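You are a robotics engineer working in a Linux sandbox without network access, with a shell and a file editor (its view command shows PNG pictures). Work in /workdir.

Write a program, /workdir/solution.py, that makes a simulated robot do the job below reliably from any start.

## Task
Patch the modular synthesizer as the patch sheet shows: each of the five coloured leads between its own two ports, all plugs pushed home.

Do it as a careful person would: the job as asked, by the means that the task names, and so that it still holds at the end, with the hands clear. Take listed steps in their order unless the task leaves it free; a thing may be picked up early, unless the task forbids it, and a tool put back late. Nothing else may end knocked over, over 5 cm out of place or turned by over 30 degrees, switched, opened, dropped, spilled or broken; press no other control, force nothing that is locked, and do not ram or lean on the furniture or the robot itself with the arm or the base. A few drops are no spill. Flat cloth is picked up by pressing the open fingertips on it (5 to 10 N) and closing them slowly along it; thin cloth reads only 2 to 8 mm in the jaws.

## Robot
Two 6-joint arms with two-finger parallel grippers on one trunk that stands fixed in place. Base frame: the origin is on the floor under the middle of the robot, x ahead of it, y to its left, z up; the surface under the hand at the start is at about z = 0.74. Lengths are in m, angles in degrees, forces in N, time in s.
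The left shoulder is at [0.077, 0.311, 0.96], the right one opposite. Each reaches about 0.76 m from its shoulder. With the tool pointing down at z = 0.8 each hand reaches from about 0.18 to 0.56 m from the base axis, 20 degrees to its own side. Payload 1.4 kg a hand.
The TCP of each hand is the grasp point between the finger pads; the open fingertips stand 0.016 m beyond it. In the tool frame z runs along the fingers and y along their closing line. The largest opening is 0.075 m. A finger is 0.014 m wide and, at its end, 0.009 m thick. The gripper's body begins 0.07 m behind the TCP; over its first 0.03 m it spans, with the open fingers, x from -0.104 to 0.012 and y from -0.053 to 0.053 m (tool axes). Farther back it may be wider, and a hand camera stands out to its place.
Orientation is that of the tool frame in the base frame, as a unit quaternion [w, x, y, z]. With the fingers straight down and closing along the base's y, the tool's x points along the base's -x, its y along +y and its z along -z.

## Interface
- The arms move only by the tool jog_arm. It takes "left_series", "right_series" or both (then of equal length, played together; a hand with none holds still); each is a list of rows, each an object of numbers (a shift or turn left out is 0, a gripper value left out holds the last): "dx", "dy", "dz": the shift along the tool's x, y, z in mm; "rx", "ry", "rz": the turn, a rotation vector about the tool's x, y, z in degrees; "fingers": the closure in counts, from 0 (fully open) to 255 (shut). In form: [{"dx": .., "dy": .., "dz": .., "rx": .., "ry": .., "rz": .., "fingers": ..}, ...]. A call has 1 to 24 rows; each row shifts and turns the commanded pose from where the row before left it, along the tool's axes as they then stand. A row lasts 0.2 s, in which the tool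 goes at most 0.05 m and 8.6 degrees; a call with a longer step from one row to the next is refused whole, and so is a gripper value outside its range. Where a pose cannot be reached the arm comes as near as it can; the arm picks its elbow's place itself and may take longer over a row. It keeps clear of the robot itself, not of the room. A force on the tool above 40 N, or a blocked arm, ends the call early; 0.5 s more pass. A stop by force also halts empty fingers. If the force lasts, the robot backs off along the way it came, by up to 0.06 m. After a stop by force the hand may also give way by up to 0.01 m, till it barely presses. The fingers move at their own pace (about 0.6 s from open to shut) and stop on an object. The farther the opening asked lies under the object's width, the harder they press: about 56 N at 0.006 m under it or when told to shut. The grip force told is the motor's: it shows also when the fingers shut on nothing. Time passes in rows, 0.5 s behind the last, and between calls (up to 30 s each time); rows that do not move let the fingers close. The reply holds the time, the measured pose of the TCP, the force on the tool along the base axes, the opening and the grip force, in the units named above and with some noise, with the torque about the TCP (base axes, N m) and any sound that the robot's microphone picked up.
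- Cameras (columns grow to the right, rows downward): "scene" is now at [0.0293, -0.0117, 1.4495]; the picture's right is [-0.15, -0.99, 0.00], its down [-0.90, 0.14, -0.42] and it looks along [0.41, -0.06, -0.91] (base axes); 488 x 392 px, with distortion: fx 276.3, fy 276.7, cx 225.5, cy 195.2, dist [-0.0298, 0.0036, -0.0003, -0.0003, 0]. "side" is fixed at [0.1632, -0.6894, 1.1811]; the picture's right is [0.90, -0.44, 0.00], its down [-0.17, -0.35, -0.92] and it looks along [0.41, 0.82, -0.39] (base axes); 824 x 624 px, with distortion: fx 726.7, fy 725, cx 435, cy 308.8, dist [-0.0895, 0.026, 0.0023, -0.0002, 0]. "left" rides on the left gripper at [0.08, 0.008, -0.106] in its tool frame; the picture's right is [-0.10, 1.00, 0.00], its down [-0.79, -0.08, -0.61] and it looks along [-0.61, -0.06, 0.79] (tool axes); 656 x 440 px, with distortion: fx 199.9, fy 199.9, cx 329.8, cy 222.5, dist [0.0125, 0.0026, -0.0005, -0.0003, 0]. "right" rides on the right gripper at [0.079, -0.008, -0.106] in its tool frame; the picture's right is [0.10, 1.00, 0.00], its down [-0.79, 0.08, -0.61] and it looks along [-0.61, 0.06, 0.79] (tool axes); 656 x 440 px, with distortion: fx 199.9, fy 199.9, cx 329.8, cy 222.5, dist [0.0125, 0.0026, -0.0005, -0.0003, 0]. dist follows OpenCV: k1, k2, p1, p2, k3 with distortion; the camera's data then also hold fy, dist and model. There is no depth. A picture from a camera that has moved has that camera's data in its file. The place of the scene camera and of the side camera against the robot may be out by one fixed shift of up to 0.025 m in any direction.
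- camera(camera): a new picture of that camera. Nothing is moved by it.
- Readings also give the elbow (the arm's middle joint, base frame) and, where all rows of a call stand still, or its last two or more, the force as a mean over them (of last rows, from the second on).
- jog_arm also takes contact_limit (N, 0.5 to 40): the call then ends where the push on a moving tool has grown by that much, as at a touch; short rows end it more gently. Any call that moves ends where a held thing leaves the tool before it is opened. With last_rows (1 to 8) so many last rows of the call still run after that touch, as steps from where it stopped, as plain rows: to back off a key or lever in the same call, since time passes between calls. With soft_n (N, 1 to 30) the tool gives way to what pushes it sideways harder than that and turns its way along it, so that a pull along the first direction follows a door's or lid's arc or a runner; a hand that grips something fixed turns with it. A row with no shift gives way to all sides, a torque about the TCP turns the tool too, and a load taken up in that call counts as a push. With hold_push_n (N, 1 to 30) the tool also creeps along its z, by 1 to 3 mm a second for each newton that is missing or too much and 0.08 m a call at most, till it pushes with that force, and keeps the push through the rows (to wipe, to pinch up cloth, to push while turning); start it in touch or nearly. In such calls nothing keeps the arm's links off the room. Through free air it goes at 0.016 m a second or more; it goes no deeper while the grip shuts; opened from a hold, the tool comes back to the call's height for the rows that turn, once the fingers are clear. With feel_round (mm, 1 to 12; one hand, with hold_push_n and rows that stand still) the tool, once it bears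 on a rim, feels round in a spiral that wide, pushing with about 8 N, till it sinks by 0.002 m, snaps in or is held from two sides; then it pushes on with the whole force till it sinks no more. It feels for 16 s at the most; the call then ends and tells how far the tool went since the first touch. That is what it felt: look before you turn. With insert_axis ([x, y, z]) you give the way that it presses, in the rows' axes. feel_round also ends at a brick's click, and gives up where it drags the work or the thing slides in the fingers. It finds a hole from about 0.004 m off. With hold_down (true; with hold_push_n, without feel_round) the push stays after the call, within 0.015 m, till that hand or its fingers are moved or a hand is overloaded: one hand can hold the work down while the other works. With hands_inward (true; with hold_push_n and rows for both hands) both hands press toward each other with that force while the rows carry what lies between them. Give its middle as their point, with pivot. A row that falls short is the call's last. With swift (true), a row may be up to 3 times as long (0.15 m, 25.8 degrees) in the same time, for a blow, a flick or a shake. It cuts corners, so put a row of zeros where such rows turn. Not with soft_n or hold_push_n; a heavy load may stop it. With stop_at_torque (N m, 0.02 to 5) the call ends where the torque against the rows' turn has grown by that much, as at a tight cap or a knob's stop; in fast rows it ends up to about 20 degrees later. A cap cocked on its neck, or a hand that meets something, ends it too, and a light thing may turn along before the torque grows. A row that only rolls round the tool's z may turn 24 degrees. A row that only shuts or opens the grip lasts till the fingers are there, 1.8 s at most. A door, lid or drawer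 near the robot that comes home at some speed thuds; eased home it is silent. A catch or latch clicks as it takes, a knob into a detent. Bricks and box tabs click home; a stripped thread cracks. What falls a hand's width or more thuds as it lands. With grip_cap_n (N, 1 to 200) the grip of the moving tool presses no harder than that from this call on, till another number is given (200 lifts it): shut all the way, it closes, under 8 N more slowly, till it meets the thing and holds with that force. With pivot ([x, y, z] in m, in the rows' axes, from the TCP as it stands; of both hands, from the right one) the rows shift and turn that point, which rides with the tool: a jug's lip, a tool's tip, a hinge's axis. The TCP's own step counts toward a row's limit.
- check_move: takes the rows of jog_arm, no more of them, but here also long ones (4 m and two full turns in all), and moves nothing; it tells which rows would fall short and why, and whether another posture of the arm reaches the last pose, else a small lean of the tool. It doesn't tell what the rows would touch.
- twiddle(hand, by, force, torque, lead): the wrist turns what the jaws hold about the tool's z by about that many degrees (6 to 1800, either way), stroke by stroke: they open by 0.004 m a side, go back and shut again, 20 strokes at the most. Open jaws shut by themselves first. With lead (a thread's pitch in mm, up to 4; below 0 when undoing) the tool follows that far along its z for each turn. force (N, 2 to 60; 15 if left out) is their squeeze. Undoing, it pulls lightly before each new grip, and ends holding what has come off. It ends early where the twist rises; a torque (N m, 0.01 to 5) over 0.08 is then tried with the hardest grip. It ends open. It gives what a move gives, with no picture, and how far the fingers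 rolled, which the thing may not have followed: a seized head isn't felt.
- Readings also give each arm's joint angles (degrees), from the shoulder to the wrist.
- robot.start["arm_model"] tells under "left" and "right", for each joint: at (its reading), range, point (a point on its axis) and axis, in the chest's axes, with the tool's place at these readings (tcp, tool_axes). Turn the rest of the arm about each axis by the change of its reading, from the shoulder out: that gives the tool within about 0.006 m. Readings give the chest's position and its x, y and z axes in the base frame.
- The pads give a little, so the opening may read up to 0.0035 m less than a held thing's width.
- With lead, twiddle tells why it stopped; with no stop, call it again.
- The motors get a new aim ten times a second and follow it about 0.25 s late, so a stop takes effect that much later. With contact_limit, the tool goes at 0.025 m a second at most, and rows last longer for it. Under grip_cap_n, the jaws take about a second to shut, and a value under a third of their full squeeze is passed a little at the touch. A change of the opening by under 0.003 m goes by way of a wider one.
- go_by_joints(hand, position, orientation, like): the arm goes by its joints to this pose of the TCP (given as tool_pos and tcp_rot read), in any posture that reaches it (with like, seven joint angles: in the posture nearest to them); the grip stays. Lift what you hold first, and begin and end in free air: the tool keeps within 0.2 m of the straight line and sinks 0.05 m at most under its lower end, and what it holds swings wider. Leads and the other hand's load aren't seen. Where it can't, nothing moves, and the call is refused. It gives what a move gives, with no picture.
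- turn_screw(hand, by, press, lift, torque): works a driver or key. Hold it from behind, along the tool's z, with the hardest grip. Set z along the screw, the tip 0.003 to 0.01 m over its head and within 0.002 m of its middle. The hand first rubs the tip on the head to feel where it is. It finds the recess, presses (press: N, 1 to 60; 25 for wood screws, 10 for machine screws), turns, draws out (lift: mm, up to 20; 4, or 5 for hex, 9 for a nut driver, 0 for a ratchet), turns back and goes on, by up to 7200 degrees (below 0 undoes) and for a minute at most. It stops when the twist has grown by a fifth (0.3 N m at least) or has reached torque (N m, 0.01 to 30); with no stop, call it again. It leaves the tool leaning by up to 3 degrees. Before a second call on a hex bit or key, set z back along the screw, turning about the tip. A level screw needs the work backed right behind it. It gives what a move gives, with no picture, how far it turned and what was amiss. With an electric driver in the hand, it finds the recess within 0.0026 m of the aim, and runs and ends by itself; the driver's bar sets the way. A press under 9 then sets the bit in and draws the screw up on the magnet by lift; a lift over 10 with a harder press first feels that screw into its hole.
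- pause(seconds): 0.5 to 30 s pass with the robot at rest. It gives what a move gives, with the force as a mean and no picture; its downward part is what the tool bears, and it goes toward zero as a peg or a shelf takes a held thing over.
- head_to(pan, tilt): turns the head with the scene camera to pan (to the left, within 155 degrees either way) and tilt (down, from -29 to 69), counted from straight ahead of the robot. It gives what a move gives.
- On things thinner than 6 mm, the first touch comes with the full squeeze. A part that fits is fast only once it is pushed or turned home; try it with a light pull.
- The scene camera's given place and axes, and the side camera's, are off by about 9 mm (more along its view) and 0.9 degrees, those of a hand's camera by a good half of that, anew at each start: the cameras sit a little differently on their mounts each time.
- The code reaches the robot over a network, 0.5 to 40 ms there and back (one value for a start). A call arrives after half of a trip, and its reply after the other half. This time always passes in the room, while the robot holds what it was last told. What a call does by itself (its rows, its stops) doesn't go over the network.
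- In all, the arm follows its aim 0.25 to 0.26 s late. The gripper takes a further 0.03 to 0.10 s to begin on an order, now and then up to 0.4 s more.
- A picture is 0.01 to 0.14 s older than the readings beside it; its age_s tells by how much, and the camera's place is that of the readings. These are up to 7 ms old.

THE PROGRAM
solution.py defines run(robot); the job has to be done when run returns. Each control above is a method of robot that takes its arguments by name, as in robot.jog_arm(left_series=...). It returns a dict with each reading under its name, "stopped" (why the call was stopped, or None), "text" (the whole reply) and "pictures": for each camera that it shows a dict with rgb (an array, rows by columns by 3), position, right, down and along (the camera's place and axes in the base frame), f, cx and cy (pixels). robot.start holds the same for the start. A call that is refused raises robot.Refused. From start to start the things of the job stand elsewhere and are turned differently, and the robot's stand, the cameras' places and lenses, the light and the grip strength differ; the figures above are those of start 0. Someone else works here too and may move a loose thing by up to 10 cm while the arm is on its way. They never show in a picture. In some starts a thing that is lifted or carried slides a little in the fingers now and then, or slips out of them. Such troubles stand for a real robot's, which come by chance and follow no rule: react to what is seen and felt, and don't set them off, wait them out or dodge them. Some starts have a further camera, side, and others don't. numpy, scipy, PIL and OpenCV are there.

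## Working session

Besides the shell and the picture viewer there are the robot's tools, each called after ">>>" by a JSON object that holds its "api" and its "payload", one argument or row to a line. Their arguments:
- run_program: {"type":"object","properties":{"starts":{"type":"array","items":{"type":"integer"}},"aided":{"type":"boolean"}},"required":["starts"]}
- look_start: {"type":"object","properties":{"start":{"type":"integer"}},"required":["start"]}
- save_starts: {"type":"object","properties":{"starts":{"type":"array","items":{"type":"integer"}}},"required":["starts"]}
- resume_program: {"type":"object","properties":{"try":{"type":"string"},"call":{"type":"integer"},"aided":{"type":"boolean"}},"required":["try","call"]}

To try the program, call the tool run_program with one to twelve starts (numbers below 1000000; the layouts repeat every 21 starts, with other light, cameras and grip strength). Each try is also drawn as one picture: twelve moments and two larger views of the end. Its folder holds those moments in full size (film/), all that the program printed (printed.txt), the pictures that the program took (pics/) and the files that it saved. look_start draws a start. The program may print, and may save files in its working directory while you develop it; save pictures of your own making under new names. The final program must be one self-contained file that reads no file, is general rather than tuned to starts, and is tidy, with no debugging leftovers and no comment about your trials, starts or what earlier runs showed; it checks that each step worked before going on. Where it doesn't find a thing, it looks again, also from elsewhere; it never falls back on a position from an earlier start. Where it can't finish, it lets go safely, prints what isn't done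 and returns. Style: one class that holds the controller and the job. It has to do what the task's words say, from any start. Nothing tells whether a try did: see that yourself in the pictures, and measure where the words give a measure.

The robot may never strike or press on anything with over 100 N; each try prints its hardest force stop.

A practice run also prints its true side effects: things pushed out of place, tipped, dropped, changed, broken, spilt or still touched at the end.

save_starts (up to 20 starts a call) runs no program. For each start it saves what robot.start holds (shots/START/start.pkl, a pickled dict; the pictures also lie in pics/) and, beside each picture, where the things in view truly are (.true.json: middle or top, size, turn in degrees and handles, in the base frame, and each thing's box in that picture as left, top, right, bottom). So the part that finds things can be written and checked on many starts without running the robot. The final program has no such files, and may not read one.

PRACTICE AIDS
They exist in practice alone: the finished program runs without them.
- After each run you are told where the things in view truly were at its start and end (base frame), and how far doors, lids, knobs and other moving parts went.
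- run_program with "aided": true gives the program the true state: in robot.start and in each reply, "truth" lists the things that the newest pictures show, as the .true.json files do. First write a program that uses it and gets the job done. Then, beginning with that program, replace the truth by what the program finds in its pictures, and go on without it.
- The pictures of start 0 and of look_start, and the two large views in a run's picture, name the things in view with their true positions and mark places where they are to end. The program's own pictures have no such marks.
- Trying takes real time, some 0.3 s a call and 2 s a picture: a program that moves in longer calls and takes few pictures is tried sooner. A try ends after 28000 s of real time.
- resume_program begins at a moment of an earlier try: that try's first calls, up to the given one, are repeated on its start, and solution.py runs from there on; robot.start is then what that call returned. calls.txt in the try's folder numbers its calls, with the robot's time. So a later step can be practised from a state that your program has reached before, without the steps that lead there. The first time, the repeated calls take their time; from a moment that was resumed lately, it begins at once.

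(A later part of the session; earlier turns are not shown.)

```bash
cd /workdir; cat src/a_head.py
```

```text
"""Patches the modular synthesizer with two arms.

A lead is picked up by one plug and lifted, so that the other hand can take the dangling plug upright.
The first hand then lets go and takes its own plug anew in the same way. Each hand brings its plug over
its port by sight, feels the pin into the hole and presses until the plug snaps home.
"""
from itertools import combinations, compress, islice, product
from types import SimpleNamespace

import cv2
import numpy as np
from scipy.optimize import least_squares
from scipy.spatial.transform import Rotation

X, Y, Z = np.eye(3)
HANDS = ("left", "right")
OTHER = {"left": "right", "right": "left"}
SIDE = {"left": 1, "right": -1}

TABLE_Z = 0.74
PANEL_Z = 0.7895
SYNTH_HALF = (0.076, 0.183)
# Lower than this z, a hand's camera keeps ahead of this x so as to clear the robot's own base.
TRUNK_X, TRUNK_Z = 0.21, 0.905

# The panel's ports from left to right, back row first, and the patch sheet's list.
PORT_NAMES = (
    "SEQUENCER PITCH", "OSCILLATOR PITCH", "WOBBLE SINE", "FILTER CUTOFF",
    "FILTER HIGH", "ENVELOPE GATE", "AMPLIFIER LEVEL",
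    "SEQUENCER GATE", "OSCILLATOR RAMP", "WOBBLE SQUARE", "FILTER IN",
    "FILTER LOW", "ENVELOPE OUT", "AMPLIFIER IN")
PORTS = {name: np.array([(-0.008, -0.052)[i // 7], 0.048 * (3 - i % 7), 0.0])
         for i, name in enumerate(PORT_NAMES)}
PATCH = {
    "red": ("SEQUENCER PITCH", "OSCILLATOR PITCH"),
    "green": ("WOBBLE SINE", "FILTER CUTOFF"),
    "yellow": ("OSCILLATOR RAMP", "FILTER IN"),
    "white": ("ENVELOPE OUT", "AMPLIFIER LEVEL"),
    "blue": ("FILTER LOW", "AMPLIFIER IN"),
}
MODULES = tuple(dict.fromkeys(name.split()[0] for name in PORT_NAMES))
# The panel's lines between modules (y), its words' heights and widths (mm), and its knobs.
DIVIDERS = (0.168, 0.12, 0.072, 0.024, -0.072, -0.12, -0.168)
WORD_SIZES = {
    "PITCH": (7.4, 30), "SINE": (7.4, 23.3), "CUTOFF": (7.4, 38.7), "HIGH": (7.4, 24.8), "GATE": (7.4, 27),
    "LEVEL": (7.4, 32.3), "RAMP": (7.4, 30), "SQUARE": (6.2, 34.5), "IN": (7.4, 9.5), "LOW": (7.4, 23),
    "OUT": (7.4, 21.3), "SEQUENCER": (5, 41), "OSCILLATOR": (5, 41.5), "WOBBLE": (6.8, 41.5),
    "FILTER": (7.4, 35), "ENVELOPE": (5.6, 41.5), "AMPLIFIER": (5.6, 41.5)}
KNOBS = [np.array([0.050, 0.048 * (3 - i), 0.0]) for i in range(7)]
# Patches of the panel that fix a camera's place: x, y, half their length and width, and their own error.
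MARKS = np.array(
    [(x, y, 0.0105, 0.0105, 0.0001) for x, y, _ in PORTS.values()]
    + [(x + 0.0165, y, 0.0055, WORD_SIZES[name.split()[1]][1] / 2000 + 0.002, 0.0004)
       for name, (x, y, _) in PORTS.items()]
    + [(-0.071, y, 0.006, 0.01, 0.0002) for y in DIVIDERS] + [(0.026, y, 0.01, 0.01, 0.0003) for y in DIVIDERS[1:-1]])
# A lead's hue, how far it may be off, and its least strength of colour.
DYES = {"red": (32, 22, 0.35), "yellow": (84, 22, 0.5), "green": (157, 36, 0.3), "blue": (248, 32, 0.3)}

# A plug's own z runs from its middle toward its pin. Its outline, in mm: place along z, distance
# from the axis, how far the edge faces along z, weight, and whether it has the lead's colour.
PIN_TIP, RIM, PLUG_RADIUS = 0.0255, 0.0125, 0.0055
OUTLINE = np.array([(z, side * r, facing, weight, dyed) for side in (-1, 1) for z, r, facing, weight, dyed in (
    *[(z, 5.5, 0, 1, 1) for z in (-12, -7, -2, 3, 7, 10.5)], (-16, 4.25, -0.64, 2, 1),
    (-20, 3, 0, 1, 1), (-23.5, 3, 0, 1, 1), (-30, 2.1, 0, 0.7, 1), (12.5, 3.7, 1, 2.5, 1),
    *[(z, 1.75, 0, 0.6, 0) for z in (15.5, 19, 22.5)], (25.4, 0.1, 1, 0.4, 0))])
# Places beside a plug, in the same form, where neither an edge nor its colour belongs.
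BARE = np.array([(z, side * r, 0) for side in (-1, 1) for z, r in (
    (-33, 6), (-27, 6), (-9, 9), (0, 9), (9, 9), (17, 5.5), (21, 5.5), (25, 5.5))])
OUTLINE_SHARES = OUTLINE[:, 3] / OUTLINE[:, 3].sum()
# A finger's corners (x, z) in the tool's axes.
FINGER = ((0.008, 0.017), (-0.008, 0.017), (-0.07, -0.04), (0.01, -0.04))
# Points round the half-shut fingers, the gripper's body and the camera, tight and with some room to spare.
HULL = np.array([(x, side * (y + spare), z) for side in (-1, 1) for spare in (0, 0.007, 0.014) for x, y, z in (
    (0.008, 0.029, 0), (-0.025, 0.025, 0), (0.008, 0.036, -0.02), (-0.045, 0.028, -0.02), (0.008, 0.043, -0.04),
    (-0.03, 0.04, -0.04), (-0.07, 0.03, -0.04), (0.012, 0.053, -0.07), (-0.045, 0.053, -0.07), (0.085, 0.015, -0.085))])
FINGERTIPS = np.array([[0.0065, -0.0393, 0.016], [0.0065, 0.0393, 0.016]])

# What is estimated from the pictures: the synthesizer's x, y and turn, and for each arm its
# joints' fixed errors, their play, and the error of its camera's mount.
SYNTH = slice(0, 3)
OFFSET = {"left": slice(3, 9), "right": slice(21, 27)}
PLAY = {"left": slice(9, 15), "right": slice(27, 33)}
MOUNT = {"left": slice(15, 21), "right": slice(33, 39)}
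SYNTH_SPREAD = np.array([0.02, 0.02, 0.04])
PLAY_SPREAD = np.radians([0.2, 0.2, 0.2, 0.3, 0.3, 0.3])
ARM_SPREAD = np.r_[np.radians([1.5, 1.5, 1.5, 3, 3, 3]), PLAY_SPREAD, [0.006] * 3, [0.007] * 3]

# How far each joint trails its aim, and how stiff it is in N m for each radian.
FRICTION_LAG = np.radians([0.2, 0.4, 0.4, 0.4, 0.25, 0.3])
JOINT_STIFFNESS = np.array([80, 80, 80, 20, 10, 10])
# How far each joint sags beyond its motor, in radians for each metre of the hand's lever about it.
SAG = np.array([0, 0.022, 0.01, 0.04, 0.18, 0])

# Closures of the fingers, and the openings that show a plug or a cable to be held.
OPEN, WIDE, AJAR, LOOSE, SHUT = 0, 40, 150, 187, 255
PLUG_WIDTHS, CABLE_WIDTHS = (0.0075, 0.0125), (0.0006, 0.005)
# Where a plug's middle belongs in the tool's axes.
GRIP = (0.0035, 0, 0.013)
# How far behind a plug's middle its cable is taken where the plug itself can't be got at.
BY_CABLE = 0.044

# How much deeper a pin reads, for each newton, than it truly is.
FLEX = 0.00038
# A pin that is let down reads this much short of where it was aimed.
LANDS_SHORT = 0.002

# How far the tool leans while it holds a plug upright, and the left hand's bearing at the panel.
SLANT, PANEL_YAW = 60, -32
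# The pitch at which a lying plug that points at the hand is taken ready for plugging in.
LEAN_BACK = -27

# Stances (x, y, z, yaw, pitch) of the left hand; the right hand's are their mirror images.
PARK = (0.32, 0.30, 0.98, -10, 15)
OVERVIEWS = ((0.33, 0.15, 0.97, 0, 0), (0.48, 0.25, 0.94, 0, 14),
             (0.38, 0.28, 0.96, 0, 0), (0.28, 0.12, 0.92, -20, -10))
LIFT_LYING = (0.40, 0.0, 1.19, -35, 75)
LIFT_UPRIGHT = ((0.35, 0.04, 0.90, -52, 50), (0.34, 0.07, 1.0, -55, 28), (0.34, 0.07, 1.08, -55, 16))
LIFT_REVERSED = (0.35, 0.06, 1.15, -55, 34)
HAND_DOWN = ((0.42, 0.06, 1.17, -10, 60), (0.46, 0.12, 1.14, 20, 43), (0.46, 0.11, 1.05, 35, 24))
STAND_BACK = ((0.44, 0.19, 1.06, 15, 25), (0.34, 0.19, 0.97, -30, 40))
SPREAD_TAKER = ((0.37, 0.085, 0.83, -70, 57), (0.38, 0.125, 0.865, -70, 58), (0.38, 0.115, 0.89, -55, 60))
SPREAD_HOLDER = ((0.39, 0.05, 1.04, -55, 25), (0.39, 0.09, 0.98, -58, 42), (0.38, 0.115, 0.89, -55, 60))
PUT_DOWN = ((0.34, -0.13, 1.12, -60, 45), (0.34, -0.11, 1.06, -60, 35),
            (0.34, 0.05, 0.97, -60, 20), (0.34, 0.15, 0.79, -60, 10))
INSPECT = (0.39, 0.085, 0.89, -42, 60)
# Views of a dangling plug: how far before and above it the tool stands, its yaw and its pitch.
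GLANCES = ((0.07, 0.05, -80, 55), (0.08, 0.085, -35, 40), (0.08, 0.085, -85, 40), (0.07, 0.06, -42, 52))
CATCH_YAWS = (-52, -66, -40, -85, -98)
HEAD_VIEWS = ((0, 58), (-12, 52), (12, 52), (0, 66))
CHECKS = ((0.36, 0.10, 0.93, -10, 45), (0.38, 0.12, 0.89, -25, 60),
          (0.40, 0.20, 0.93, -50, 50), (0.42, 0.11, 0.96, 0, 30))
SURVEY = ((0.40, 0.17, 0.98, -10, 10), (0.36, 0.16, 0.90, -45, 55), (0.44, 0.15, 0.88, 5, 30))

# The grain and half the size of the drawing that pictures of the panel are matched against.
TEXEL = 0.00025
TEXTURE_HALF = (0.095, 0.19)


def turn(axis, degrees):
    return Rotation.from_rotvec(np.radians(degrees) * axis).as_matrix()


def frame(position, axes=np.eye(3)):
    pose = np.eye(4)
    pose[:3, :3], pose[:3, 3] = axes, position
    return pose


def carry(pose, points):
    return np.asarray(points) @ pose[:3, :3].T + pose[:3, 3]


def nudge(pose, twist):
    """Shifts a pose and turns it about its own origin; the twist is in base axes."""
    return frame(pose[:3, 3] + twist[:3],
                 Rotation.from_rotvec(twist[3:]).as_matrix() @ pose[:3, :3])


def twist_between(start, end):
    return np.r_[end[:3, 3] - start[:3, 3],
                 Rotation.from_matrix(end[:3, :3] @ start[:3, :3].T).as_rotvec()]


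def in_full(stance):
    return np.r_[stance, 0.0][:6]


def shifted(stance, shift):
    return in_full(stance) + np.r_[shift, 0, 0, 0]


def tool_pose(stance):
    """A stance is x, y, z, yaw, pitch and maybe roll: fingers down, then leaning by pitch toward the bearing yaw."""
    yaw, pitch, roll = in_full(stance)[3:]
    return frame(stance[:3], turn(Z, yaw) @ turn(X, roll) @ turn(Y, 180 - pitch))


def stance_of(pose):
    ahead = unit(np.cross(pose[:3, 1], Z))
    pitch = np.arctan2(pose[:3, 2] @ ahead, -pose[:3, 0] @ ahead)
    return np.r_[pose[:3, 3], bearing(ahead), np.degrees([pitch, np.arcsin(pose[2, 1])])]


def sided(hand, stances):
    """Stances are written for the left hand and mirrored for the right."""
    return np.array(stances, float) * [1, SIDE[hand], 1, SIDE[hand], 1]


def astride(spot, yaw, pitch):
    """The stance over a spot on the table in which the leaning fingers' ends come down on either side of it."""
    return [*spot - 0.0115 * np.tan(np.radians(pitch)) * heading(yaw), yaw, pitch]


def heading(degrees):
    return turn(Z, degrees) @ X


def bearing(vector):
    return np.degrees(np.arctan2(vector[1], vector[0]))


def unit(vector):
    return vector / np.sqrt(np.einsum("...i,...i", vector, vector))[..., None]


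def blur(image, sigma):
    return cv2.GaussianBlur(image, (0, 0), sigma)


def make_view(picture):
    """A picture without distortion, with its lens and its camera's pose."""
    lens = np.array([[picture["f"], 0, picture["cx"]],
                     [0, picture.get("fy", picture["f"]), picture["cy"]], [0, 0, 1]])
    rgb = np.asarray(picture["rgb"], np.float32) / 255
    maps = cv2.initUndistortRectifyMap(lens, np.array(picture.get("dist", [0.0] * 5), float),
                                       None, lens, rgb.shape[1::-1], cv2.CV_32FC1)
    rgb = cv2.remap(rgb, *maps, cv2.INTER_CUBIC, borderMode=cv2.BORDER_REPLICATE).clip(0, 1)
    axes = np.array([picture["right"], picture["down"], picture["along"]]).T
    return SimpleNamespace(rgb=rgb, grey=rgb.mean(axis=2), clear=np.ones(rgb.shape[:2], np.float32), lens=lens,
                           pose=frame(picture["position"], Rotation.from_matrix(axes).as_matrix()))


def project(view, points, pose=None):
    pose = view.pose if pose is None else pose
    matrix = view.lens @ pose[:3, :3].T
    local = matrix @ np.reshape(points, (-1, 3)).T - (matrix @ pose[:3, 3])[:, None]
    return (local[:2] / np.maximum(local[2], 1e-3)).T.reshape(*np.shape(points)[:-1], 2)


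def sample(image, pixels):
    """Reads an image between its pixels; what lies outside it reads as zero."""
    flat = pixels.reshape(-1, 2).astype(np.float32)
    padded = np.resize(flat, (-(-len(flat) // 512), 512, 2))
    values = cv2.remap(image, padded, None, cv2.INTER_LINEAR)
    return values.reshape(-1, *image.shape[2:])[:len(flat)].reshape(pixels.shape[:-1] + image.shape[2:])


def grid(xs, ys, z):
    return np.stack(np.broadcast_arrays(xs[:, None], ys[None, :], z), axis=-1)


def peak(scores):
    """The place (column, row) and height of a score map's best value."""
    row, column = np.unravel_index(scores.argmax(), scores.shape)
    place = np.array([column, row], float)
    for k, line, at in ((0, scores[row], column), (1, scores[:, column], row)):
        if 0 < at < len(line) - 1:
            a, b, c = line[at - 1:at + 2]
            place[k] += 0.5 * (a - c) / min(a - 2 * b + c, -1e-9)
    return place, scores[row, column]


def plug_pose(middle, axis, up=Z):
    """A plug's pose; its x lies as near to the direction up as it can."""
    across = unit(np.cross(axis, up))
    return frame(middle, np.column_stack([np.cross(across, axis), across, axis]))


def held_as(pose):
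    """A plug in a hand: its pose and its pin's tip in the tool's axes, the pitch that sets it upright,
    and whether it can be plugged in like that."""
    slant = np.degrees(np.arctan2(pose[0, 2], pose[2, 2]))
    fits = 50 < slant < 73 and 0.001 < pose[:3, 3] @ pose[:3, 2] < 0.02
    return SimpleNamespace(pose=pose, tip=carry(pose, PIN_TIP * Z), slant=slant, fits=fits,
                           by_cable=pose[:3, 3] @ pose[:3, 2] > 0.03)


def tint(view, colour, lying=False):
    """For each pixel, from 0 to 1, how well it fits a lead's colour; only a lying plug is well lit."""
    light = view.rgb / view.table
    red, green, blue = np.log(light + 0.1).transpose(2, 0, 1)
    a, b = 0.87 * (red - green), (red + green) / 2 - blue
    strength, shade = np.hypot(a, b), light.mean(axis=2)
    if colour == "white":
        most, darkest = (0.3, 1.0) if lying else (0.5, 0.25)
        fit = ((most - strength) / 0.15).clip(0, 1) * ((shade - darkest) / 0.35).clip(0, 1)
    else:
        hue, width, least = DYES[colour]
        off = (np.degrees(np.arctan2(b, a)) - hue + 180) % 360 - 180
        fit = (2.2 * (1 - abs(off) / width)).clip(0, 1) * ((strength - least) / 0.2).clip(0, 1)
    return fit if lying else np.maximum(fit, (2.5 * (0.4 - shade)).clip(0, 0.6))


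def differs(light, least):
    """Where a picture's light, as a logarithm against the table's, shows something else than table or shadow."""
    shade = light.mean(axis=2)
    return (np.linalg.norm(light - shade[..., None], axis=2) > least) | (shade > 1.3 * least) | (shade < -5 * least)


def bulky_parts(view):
    """Where a view shows things that are thicker than a lead."""
    other = differs(np.log(view.rgb / view.table + 0.1) - 0.25, 0.22).astype(np.uint8)
    return np.float32(cv2.morphologyEx(other, cv2.MORPH_OPEN, np.ones((13, 13))))


def edge_colours(view):
    """The picture in a form in which a step of shade or of colour counts alike in light and shadow."""
    light = np.log(view.rgb / view.table + 0.4).astype(np.float32)
    shade = light.mean(axis=2, keepdims=True)
    return 2 * light - shade


def outline(view, middles, axes, shape=OUTLINE):
    """Where the outlines of such plugs show, and the outward direction there."""
    middles, axes = middles[..., None, :], axes[..., None, :]
    sight = unit(view.pose[:3, 3] - middles)
    across = unit(np.cross(axes, sight))
    along, out, facing = shape[:, :1] / 1000, shape[:, 1:2] / 1000, shape[:, 2:3]
    bulge = (along == RIM) * np.sqrt(np.maximum(PLUG_RADIUS ** 2 - out ** 2, 0))
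    deep = -np.sign((sight * axes).sum(-1, keepdims=True)) * np.cross(across, axes)
    points = middles + along * axes + out * across + bulge * deep
    pixels = project(view, points)
    tangent = project(view, points + 0.001 * (np.sqrt(1 - facing ** 2) * axes - facing * np.sign(out) * across))
    normals = unit(tangent - pixels + 1e-9)[..., ::-1] * (1, -1)
    outward = project(view, points + 0.001 * (np.sign(out) * (facing < 1) * across + facing * axes)) - pixels
    return pixels, normals * np.sign((normals * outward).sum(-1, keepdims=True))


def draw_word(texture, word, middle, size, shade):
    ink = cv2.putText(np.zeros((100, 600), np.uint8), word, (10, 70), cv2.FONT_HERSHEY_SIMPLEX, 2, 255, 9)
    left, top, width, height = cv2.boundingRect(ink)
    row, column = np.round((np.array(middle) - np.divide(size, 2) + TEXTURE_HALF) / TEXEL).astype(int)
    rows, columns = np.round(np.divide(size, TEXEL)).astype(int)
    ink = cv2.resize(ink[top:top + height, left:left + width], (columns, rows), interpolation=cv2.INTER_AREA)
    patch = texture[row:row + rows, column:column + columns]
    patch += (shade - patch) * ink[::-1, ::-1] / 255


def draw_panel():
    """The panel in grey, from above: rows run along its x, columns along its y."""
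    xs, ys = (np.arange(-half, half, TEXEL) + TEXEL / 2 for half in TEXTURE_HALF)
    x, y = xs[:, None], ys[None, :]
    texture = np.full((len(xs), len(ys)), 0.7, np.float32)
    for line in DIVIDERS:
        texture[:, abs(ys - line) < 0.0005] = 0.25
        texture[np.hypot(abs(x) - 0.069, abs(y - line) - 0.006) < 0.0018] = 0.42
    texture[abs(xs - 0.026) < 0.0058] = 0.2
    for word, (left, right) in zip(MODULES, zip(DIVIDERS, DIVIDERS[1:])):
        draw_word(texture, word, (0.0262, (left + right) / 2), np.divide(WORD_SIZES[word], 1000), 0.7)
    for name, (px, py, _) in PORTS.items():
        word = name.split()[1]
        draw_word(texture, word, (px + 0.0165, py), np.divide(WORD_SIZES[word], 1000), 0.15)
        for radius, shade in ((0.0087, 0.15), (0.0068, 0.75), (0.0021, 0.1)):
            texture[np.hypot(x - px, y - py) < radius] = shade
    for px, py, _ in KNOBS:
        texture[np.hypot(x - px - 0.002, y - py) < 0.008] = 0.15
    texture[:, abs(ys) > 0.168] = 0.28
    texture[xs < -0.074] = 0.13
    texture[xs > 0.074] = 0.5
    return blur(texture, 1.0)
```

```bash
cd /workdir; cat src/b_panel.py src/c_motion.py src/d_calib.py
```

```text
class Setback(Exception):
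    """A step did not work; the job goes on from how things then stand."""


class Patcher:
    """The controller of both arms, and the job."""

    def __init__(self, robot):
        self.robot = robot
        self.texture = draw_panel()
        self.state = np.zeros(39)
        self.doubt = np.diag(np.r_[SYNTH_SPREAD, ARM_SPREAD, ARM_SPREAD] ** 2)
        self.sounds = set()
        self.table = {}
        self.standing = {}
        self.home = set()
        self.came_out = set()
        self.tried = []
        self.kinked = False
        self.arms = {}
        for hand in HANDS:
            model = robot.start["arm_model"][hand]
            chest = np.array(robot.start["chest position"])
            used = [0, 1, 3, 4, 5, 6]
            self.arms[hand] = SimpleNamespace(
                held=None, joints=np.radians(model["at"])[used],
                zero=np.radians(model["at"])[used], limits=np.radians(model["range"])[used],
                points=np.array(model["point"])[used] + chest, axes=unit(np.array(model["axis"])[used]),
                tool=frame(np.array(model["tcp"]) + chest,
                           Rotation.from_matrix(np.array(model["tool_axes"]).T).as_matrix()))
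        self.take_readings(robot.start)
        for hand, arm in self.arms.items():
            arm.command, arm.stance = arm.read, stance_of(arm.read)
            arm.mount = np.linalg.inv(arm.read) @ make_view(robot.start["pictures"][hand]).pose

    # Seeing the panel

    def find_synth(self, view):
        """The panel's pose and the match's quality, from a wide view."""
        step = 0.0025
        template = cv2.resize(blur(self.texture, 5), None, fx=TEXEL / step, fy=TEXEL / step,
                              interpolation=cv2.INTER_AREA)
        template = template - blur(template, 5)
        xs, ys = np.arange(-0.25, 0.25, step), np.arange(-0.5, 0.5, step)
        best = (-1, None)
        for yaw in range(-45, 46, 2):
            plane = frame([0.55, 0, PANEL_Z], turn(Z, yaw))
            flat = sample(view.grey, project(view, carry(plane, grid(xs, ys, 0.0))))
            place, score = peak(cv2.matchTemplate(flat - blur(flat, 5), template, cv2.TM_CCOEFF_NORMED))
            if score > best[0]:
                middle = place[::-1] * step + (xs[0], ys[0]) + TEXTURE_HALF
                best = (score, plane @ frame([*middle, 0]))
        return best[1], best[0]

    def render_panel(self, view, pose):
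        """How the panel would look from a camera at this pose."""
        local = np.linalg.inv(pose) @ self.synth
        x, y = TEXEL / 2 - np.array(TEXTURE_HALF)
        to_panel = np.array([[0, TEXEL, x], [TEXEL, 0, y], [0, 0, 1]])
        finer = np.array([[3, 0, 1], [0, 5, 2], [0, 0, 1]])
        height, width = view.grey.shape
        image = cv2.warpPerspective(self.texture, finer @ view.lens @ local[:3, [0, 1, 3]] @ to_panel,
                                    (3 * width, 5 * height), borderValue=0.3)
        return blur(cv2.resize(image, (width, height), interpolation=cv2.INTER_AREA), 0.7)

    def match_marks(self, view, pose, reach):
        """Finds the panel's marks within about reach of their places: points, pixels, and errors in pixels."""
        expected = self.render_panel(view, pose)
        limit = np.array(view.grey.shape[::-1])
        covered = [tuple(PORTS[port][:2]) for port in self.standing]
        found = []
        for x, y, length, width, error in MARKS:
            point = carry(self.synth, (x, y, 0))
            corners = grid(x + np.array([-length, length]), y + np.array([-width, width]), 0.0)
            box = project(view, carry(self.synth, corners), pose)
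            low, high = np.floor(box.min((0, 1)) - 3).astype(int), np.ceil(box.max((0, 1)) + 4).astype(int)
            if (x, y) in covered or (low < 0).any() or (high > limit).any() or (high - low).min() < 10:
                continue
            scale = view.lens[0, 0] / ((point - pose[:3, 3]) @ pose[:3, 2])
            margin = int(2 + reach * (scale + 500))
            first, last = np.maximum(low - margin, 0), np.minimum(high + margin, limit)
            place, score = peak(cv2.matchTemplate(
                view.grey[first[1]:last[1], first[0]:last[0]],
                expected[low[1]:high[1], low[0]:high[0]], cv2.TM_CCOEFF_NORMED))
            if score > 0.55:
                found.append([*point, *project(view, point, pose) + place + first - low,
                              np.hypot(0.2, scale * error) / score ** 2])
        found = np.reshape(found, (-1, 6))
        return found[:, :3], found[:, 3:5], found[:, 5]

    def register(self, view, reach):
        """The marks of the panel (its own axes) that agree on one camera pose, with their pixels and errors."""
        pose = view.pose
        spread = np.r_[[0.012] * 3, [0.05] * 3]
        for reach, slack in ((reach, 7), (0.004, 3.5), (0.001, 2.5)):
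            points, pixels, errors = self.match_marks(view, pose, reach)
            if len(points) < 4:
                return None

            def misses(x):
                return (project(view, points, nudge(pose, x * spread)) - pixels) / errors[:, None]
            now = misses(np.zeros(6))
            slopes = np.stack([(misses(1e-3 * d) - now) * 1e3 for d in np.eye(6)], axis=-1)
            triples = np.array(list(combinations(range(len(points)), 3)))
            a, b = slopes[triples].reshape(-1, 6, 6), -now[triples].reshape(-1, 6, 1)
            guesses = np.linalg.solve(a.transpose(0, 2, 1) @ a + 2 * np.eye(6), a.transpose(0, 2, 1) @ b)[..., 0]
            gaps = np.linalg.norm(np.einsum("nij,gj->gni", slopes, guesses) + now, axis=-1)
            votes = np.maximum(1 - (gaps / slack) ** 2, 0).sum(1) - 0.1 * (guesses ** 2).sum(1)
            good = gaps[votes.argmax()] < slack
            offset = twist_between(view.pose, pose) / spread
            pose = nudge(pose, spread * least_squares(lambda x: np.r_[misses(x)[good].ravel(), 0.7 * (x + offset)],
                                                      guesses[votes.argmax()], loss="soft_l1").x)
        good = np.linalg.norm(misses(np.zeros(6)), axis=1) < 2.5
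        if good.sum() < 6:
            return None
        return SimpleNamespace(points=carry(np.linalg.inv(self.synth), points[good]), pixels=pixels[good],
                               errors=errors[good], pose=pose)

    # Moving the arms

    def forward(self, hand, joints):
        """The tool's pose at these joint angles, and its twist per joint."""
        arm = self.arms[hand]
        turns = Rotation.from_rotvec(arm.axes * (joints - arm.zero)[:, None]).as_matrix()
        moved, points, axes = np.eye(4), [], []
        for point, axis, rotation in zip(arm.points, arm.axes, turns):
            points.append(carry(moved, point))
            axes.append(moved[:3, :3] @ axis)
            moved = moved @ frame(point - rotation @ point, rotation)
        pose = moved @ arm.tool
        return pose, np.vstack([np.cross(axes, pose[:3, 3] - points).T, np.transpose(axes)])

    def inverse(self, hand, pose, joints, error=0.0):
        """Joint angles that come nearest to a pose, and by how much they miss it."""
        arm = self.arms[hand]
        weights = np.r_[1, 1, 1, 0.2, 0.2, 0.2]
        low, high = arm.limits.T + error + np.radians([[4, 4, 15, 4, 4, 4], [-4] * 6])
        for _ in range(30):
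            reached, slopes = self.forward(hand, joints)
            miss = weights * twist_between(reached, pose)
            if np.linalg.norm(miss) < 2e-5:
                break
            slopes = slopes * weights[:, None]
            for _ in range(2):
                step = np.linalg.solve(slopes.T @ slopes + 1e-5 * np.eye(6), slopes.T @ miss)
                slopes = slopes * np.where(step > 0, joints < high, joints > low)
            joints = np.clip(joints + step * min(1, 0.35 / abs(step).max()), low, high)
        return joints, np.linalg.norm(miss)

    def sag(self, hand, joints):
        pose, slopes = self.forward(hand, joints)
        return SAG * (slopes.T @ np.r_[-Z, np.cross(0.09 * pose[:3, 2], Z)])

    def take_readings(self, reply):
        for hand, arm in self.arms.items():
            w, x, y, z = reply[hand + "_tcp_rot"]
            arm.read = frame(reply[hand + "_tool_pos"], Rotation.from_quat([x, y, z, w]).as_matrix())
            told = np.radians(reply[hand + "_joint angles"])[[0, 1, 3, 4, 5, 6]]
            joints = self.inverse(hand, arm.read, told)[0]
            self.forget_play(hand, joints - arm.joints)
            arm.joints, arm.sag = joints, self.sag(hand, joints)
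            arm.width = reply[hand + "_width"]
            arm.force = np.array(reply[hand + "_force"])
        self.sounds.update(sound for line in reply["text"].splitlines() if line.startswith("heard")
                           for sound in ("snap", "pop") if sound in line)

    def play(self, paths, fingers=None):
        """Sends commanded poses as rows, cutting long steps; tells whether they ran to the end."""
        steps = list(zip(*paths.values()))
        while steps:
            series = {hand: [] for hand in paths}
            while steps and max(map(len, series.values())) < 24:
                twists = [twist_between(self.arms[hand].command, pose) for hand, pose in zip(paths, steps[0])]
                cuts = int(np.linalg.norm(np.reshape(twists, (-1, 2, 3)) / [[0.047], [0.142]], axis=2).max()) + 1
                for hand, twist in zip(paths, twists):
                    series[hand].append(self.next_row(hand, twist / cuts, fingers))
                steps = steps[cuts == 1:]
            reply = self.robot.jog_arm(**{hand + "_series": rows for hand, rows in series.items()})
            self.take_readings(reply)
            for hand in paths:
                arm = self.arms[hand]
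                if reply["stopped"]:
                    arm.command, arm.stance = arm.read, stance_of(self.pose(hand))
                elif hand + " hand out of reach" in reply["text"]:
                    self.go_by_joints(hand, arm.read)
            self.check_grips()
            if reply["stopped"]:
                return False
        return True

    def next_row(self, hand, twist, fingers):
        arm = self.arms[hand]
        step = np.linalg.inv(arm.command) @ nudge(arm.command, twist)
        arm.command = arm.command @ step
        values = np.r_[1000 * step[:3, 3], Rotation.from_matrix(step[:3, :3]).as_rotvec(degrees=True)]
        row = dict(zip(("dx", "dy", "dz", "rx", "ry", "rz"), map(float, values)))
        return row if fingers is None else {**row, "fingers": fingers}

    def go_by_joints(self, hand, pose):
        """Commands a pose outright, so that it is known again what the rows add to."""
        arm = self.arms[hand]
        x, y, z, w = Rotation.from_matrix(pose[:3, :3]).as_quat().tolist()
        like = np.insert(np.degrees(self.inverse(hand, pose, arm.joints)[0]), 2, 0).tolist()
        try:
            self.take_readings(self.robot.go_by_joints(
                hand=hand, position=pose[:3, 3].tolist(), orientation=[w, x, y, z], like=like))
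            arm.command = pose
        except self.robot.Refused:
            arm.command = arm.read

    def has_hold(self, hand, held):
        least, most = CABLE_WIDTHS if held.by_cable else PLUG_WIDTHS
        return least < self.arms[hand].width < most

    def check_grips(self):
        for hand, arm in self.arms.items():
            if arm.held and not self.has_hold(hand, arm.held):
                arm.held = None
                raise Setback(f"the {hand} hand lost its plug")

    def motor_angles(self, hand, pose):
        """The joint readings at which the tool truly has this pose."""
        arm = self.arms[hand]
        error = self.state[OFFSET[hand]] + self.state[PLAY[hand]]
        joints = self.inverse(hand, pose, arm.joints + error, error)[0]
        return joints - error - self.sag(hand, joints)

    def move(self, pace=1.0, fingers=None, **routes):
        """Takes the hands together through their stances."""
        corners = np.array([[self.arms[hand].stance, *map(in_full, route if np.ndim(route[0]) else [route])]
                            for hand, route in routes.items()])
        paths = {hand: [] for hand in routes}
        for start, end in zip(corners.swapaxes(0, 1), corners.swapaxes(0, 1)[1:]):
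            span = end - start
            rows = max(np.linalg.norm(span[:, :3], axis=1).max() / 0.04,
                       np.linalg.norm(span[:, 3:], axis=1).max() / 7.5)
            for share in np.linspace(0, 1, int(rows / pace) + 2)[1:]:
                for hand, stance in zip(routes, start + share * span):
                    pose = tool_pose(shifted(stance, self.off_trunk(hand, stance) * X))
                    paths[hand].append(self.forward(hand, self.motor_angles(hand, pose))[0])
        for hand, route in zip(routes, corners):
            self.arms[hand].stance = route[-1]
        if not self.play(paths, fingers):
            raise Setback("an arm was stopped on its way")

    def settle(self, hand, within=0.0015):
        """Brings a hand to rest on its stance against the friction of its joints; tells how far off it stays."""
        arm = self.arms[hand]
        goal = tool_pose(arm.stance)
        for _ in range(4):
            miss = twist_between(self.pose(hand), goal)
            if np.linalg.norm(miss[:3]) < within:
                break
            slopes = self.forward(hand, arm.joints)[1] * np.r_[1, 1, 1, 0.1, 0.1, 0.1][:, None]
            needed = np.linalg.solve(slopes.T @ slopes + 1e-3 * np.eye(6), slopes.T @ np.r_[miss[:3], 0.1 * miss[3:]])
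            lead = self.inverse(hand, arm.command, arm.joints)[0] - arm.joints
            way = np.sign(needed)
            push = np.where(abs(needed) > 0.0007, way * np.maximum(way * lead, 0.6 * FRICTION_LAG), 0.5 * lead)
            self.play({hand: [self.forward(hand, arm.joints + needed + push)[0]]})
        return np.linalg.norm(self.pose(hand)[:3, 3] - goal[:3, 3])

    def camera_place(self, hand, stance):
        return carry(tool_pose(stance), self.arms[hand].mount[:3, 3])

    def off_trunk(self, hand, stance):
        """How far a stance has to come forward for the hand's camera to clear the robot's base."""
        x, _, z = self.camera_place(hand, stance)
        return max(min(TRUNK_X - x, 3 * (TRUNK_Z - z)), 0)

    def reaches(self, hand, stance):
        """Whether a hand can take this stance, with its camera clear of the table and of the robot's base."""
        return (self.camera_place(hand, stance)[2] > TABLE_Z + 0.033 and not self.off_trunk(hand, stance)
                and self.inverse(hand, tool_pose(stance), self.arms[hand].joints)[1] < 0.0005)

    def release(self, hand, fingers=AJAR):
        self.arms[hand].held = None
        self.play({hand: [self.arms[hand].command]}, fingers)

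    def holders(self):
        return [hand for hand in HANDS if self.arms[hand].held]

    def grasp(self, hand, plug):
        """Shuts the fingers on a plug that has this pose; tells whether they hold it."""
        arm = self.arms[hand]
        local = np.linalg.inv(self.pose(hand)) @ plug
        self.play({hand: [arm.command]}, SHUT)
        held = held_as(plug_pose(local[:3, 3] * (1, 0, 1), unit(local[:3, 2] * (1, 0, 1)), turn(Y, -90) @ local[:3, 2]))
        arm.held = held if self.has_hold(hand, held) else None
        return bool(arm.held)

    def wait(self, seconds):
        self.take_readings(self.robot.pause(seconds=seconds))
        self.check_grips()

    # Knowing where the synthesizer, the hands and their cameras truly are

    @property
    def synth(self):
        return frame([*self.state[:2], PANEL_Z], turn(Z, np.degrees(self.state[2])))

    def hole(self, port):
        return carry(self.synth, PORTS[port])

    def off_synth(self, points):
        """How far points lie outside the synthesizer's outline."""
        return (abs(carry(np.linalg.inv(self.synth), points)[..., :2]) - SYNTH_HALF).max(axis=-1)

    def pose(self, hand):
        """Where the tool truly is, as far as the pictures have shown."""
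        arm = self.arms[hand]
        return self.forward(hand, arm.joints + arm.sag + self.state[OFFSET[hand]] + self.state[PLAY[hand]])[0]

    def mount(self, hand):
        return nudge(self.arms[hand].mount, self.state[MOUNT[hand]])

    def forget_play(self, hand, travel):
        """The farther a joint has turned, the less is known of where it lies in its play."""
        kept = np.ones(len(self.state))
        kept[PLAY[hand]] = np.exp(-abs(travel) / 0.03)
        self.state *= kept
        self.doubt *= np.outer(kept, kept)
        self.doubt[PLAY[hand], PLAY[hand]] += np.diag((1 - kept[PLAY[hand]] ** 2) * PLAY_SPREAD ** 2)

    def forget_synth(self, pose):
        self.state[SYNTH] = *pose[:2, 3], np.radians(bearing(pose[:3, 0]))
        self.doubt[SYNTH], self.doubt[:, SYNTH] = 0, 0
        self.doubt[SYNTH, SYNTH] = np.diag(SYNTH_SPREAD ** 2)

    def learn(self, misses, parts):
        """A Kalman step on misses (in standard deviations) that depend on these parts of the state."""
        before = self.state.copy()
        for _ in range(3):
            now = misses()
            slopes = np.zeros((len(now), len(before)))
            for k in np.r_[parts]:
                self.state[k] += 1e-5
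                slopes[:, k] = (misses() - now) / 1e-5
                self.state[k] -= 1e-5
            gain = np.linalg.solve(slopes @ self.doubt @ slopes.T + np.eye(len(now)), slopes @ self.doubt).T
            self.state = before + gain @ (slopes @ (self.state - before) - now)
        step = self.state - before
        surprise = step @ np.linalg.solve(self.doubt + 1e-14 * np.eye(len(step)), step)
        self.doubt = self.doubt - gain @ slopes @ self.doubt
        self.doubt = (self.doubt + self.doubt.T) / 2
        return surprise

    def learn_from_panel(self, hand, view, marks):
        def misses():
            pixels = project(view, carry(self.synth, marks.points), self.pose(hand) @ self.mount(hand))
            return ((pixels - marks.pixels) / marks.errors[:, None]).ravel()
        return self.learn(misses, (SYNTH, OFFSET[hand], PLAY[hand], MOUNT[hand]))

    def learn_from_fingertips(self, hand, view, pixels):
        self.learn(lambda: (project(view, FINGERTIPS, self.mount(hand)) - pixels).ravel() / 0.5, (MOUNT[hand],))

    def find_fingertips(self, views):
        """Where the two open fingertips show: they alone are dark in every view."""
        grey = np.max([view.grey / np.median(view.grey) for view in views], axis=0)
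        cx, cy = views[0].lens[:2, 2].astype(int)
        top, left, zoom = cy - 70, cx - 100, 4
        grey = cv2.resize(grey[top:cy + 40, left:cx + 100], None, fx=zoom, fy=zoom, interpolation=cv2.INTER_CUBIC)
        dark, light = np.percentile(grey[-30 * zoom:], 15), np.median(grey[:50 * zoom])
        _, labels = cv2.connectedComponents((grey < 0.55 * dark + 0.45 * light).astype(np.uint8))
        tips = []
        for first in (0, 100 * zoom):
            half = labels[:, first:first + 100 * zoom]
            counts = np.bincount(half[-1], minlength=2)
            rows, columns = np.nonzero(half == 1 + counts[1:].argmax())
            if not len(rows):
                return None
            apex = np.array([first + columns[rows < rows.min() + 2 * zoom].mean(), rows.min()])
            tips.append((apex + 0.5) / zoom - 0.5 + (left, top))
        return np.array(tips)
```

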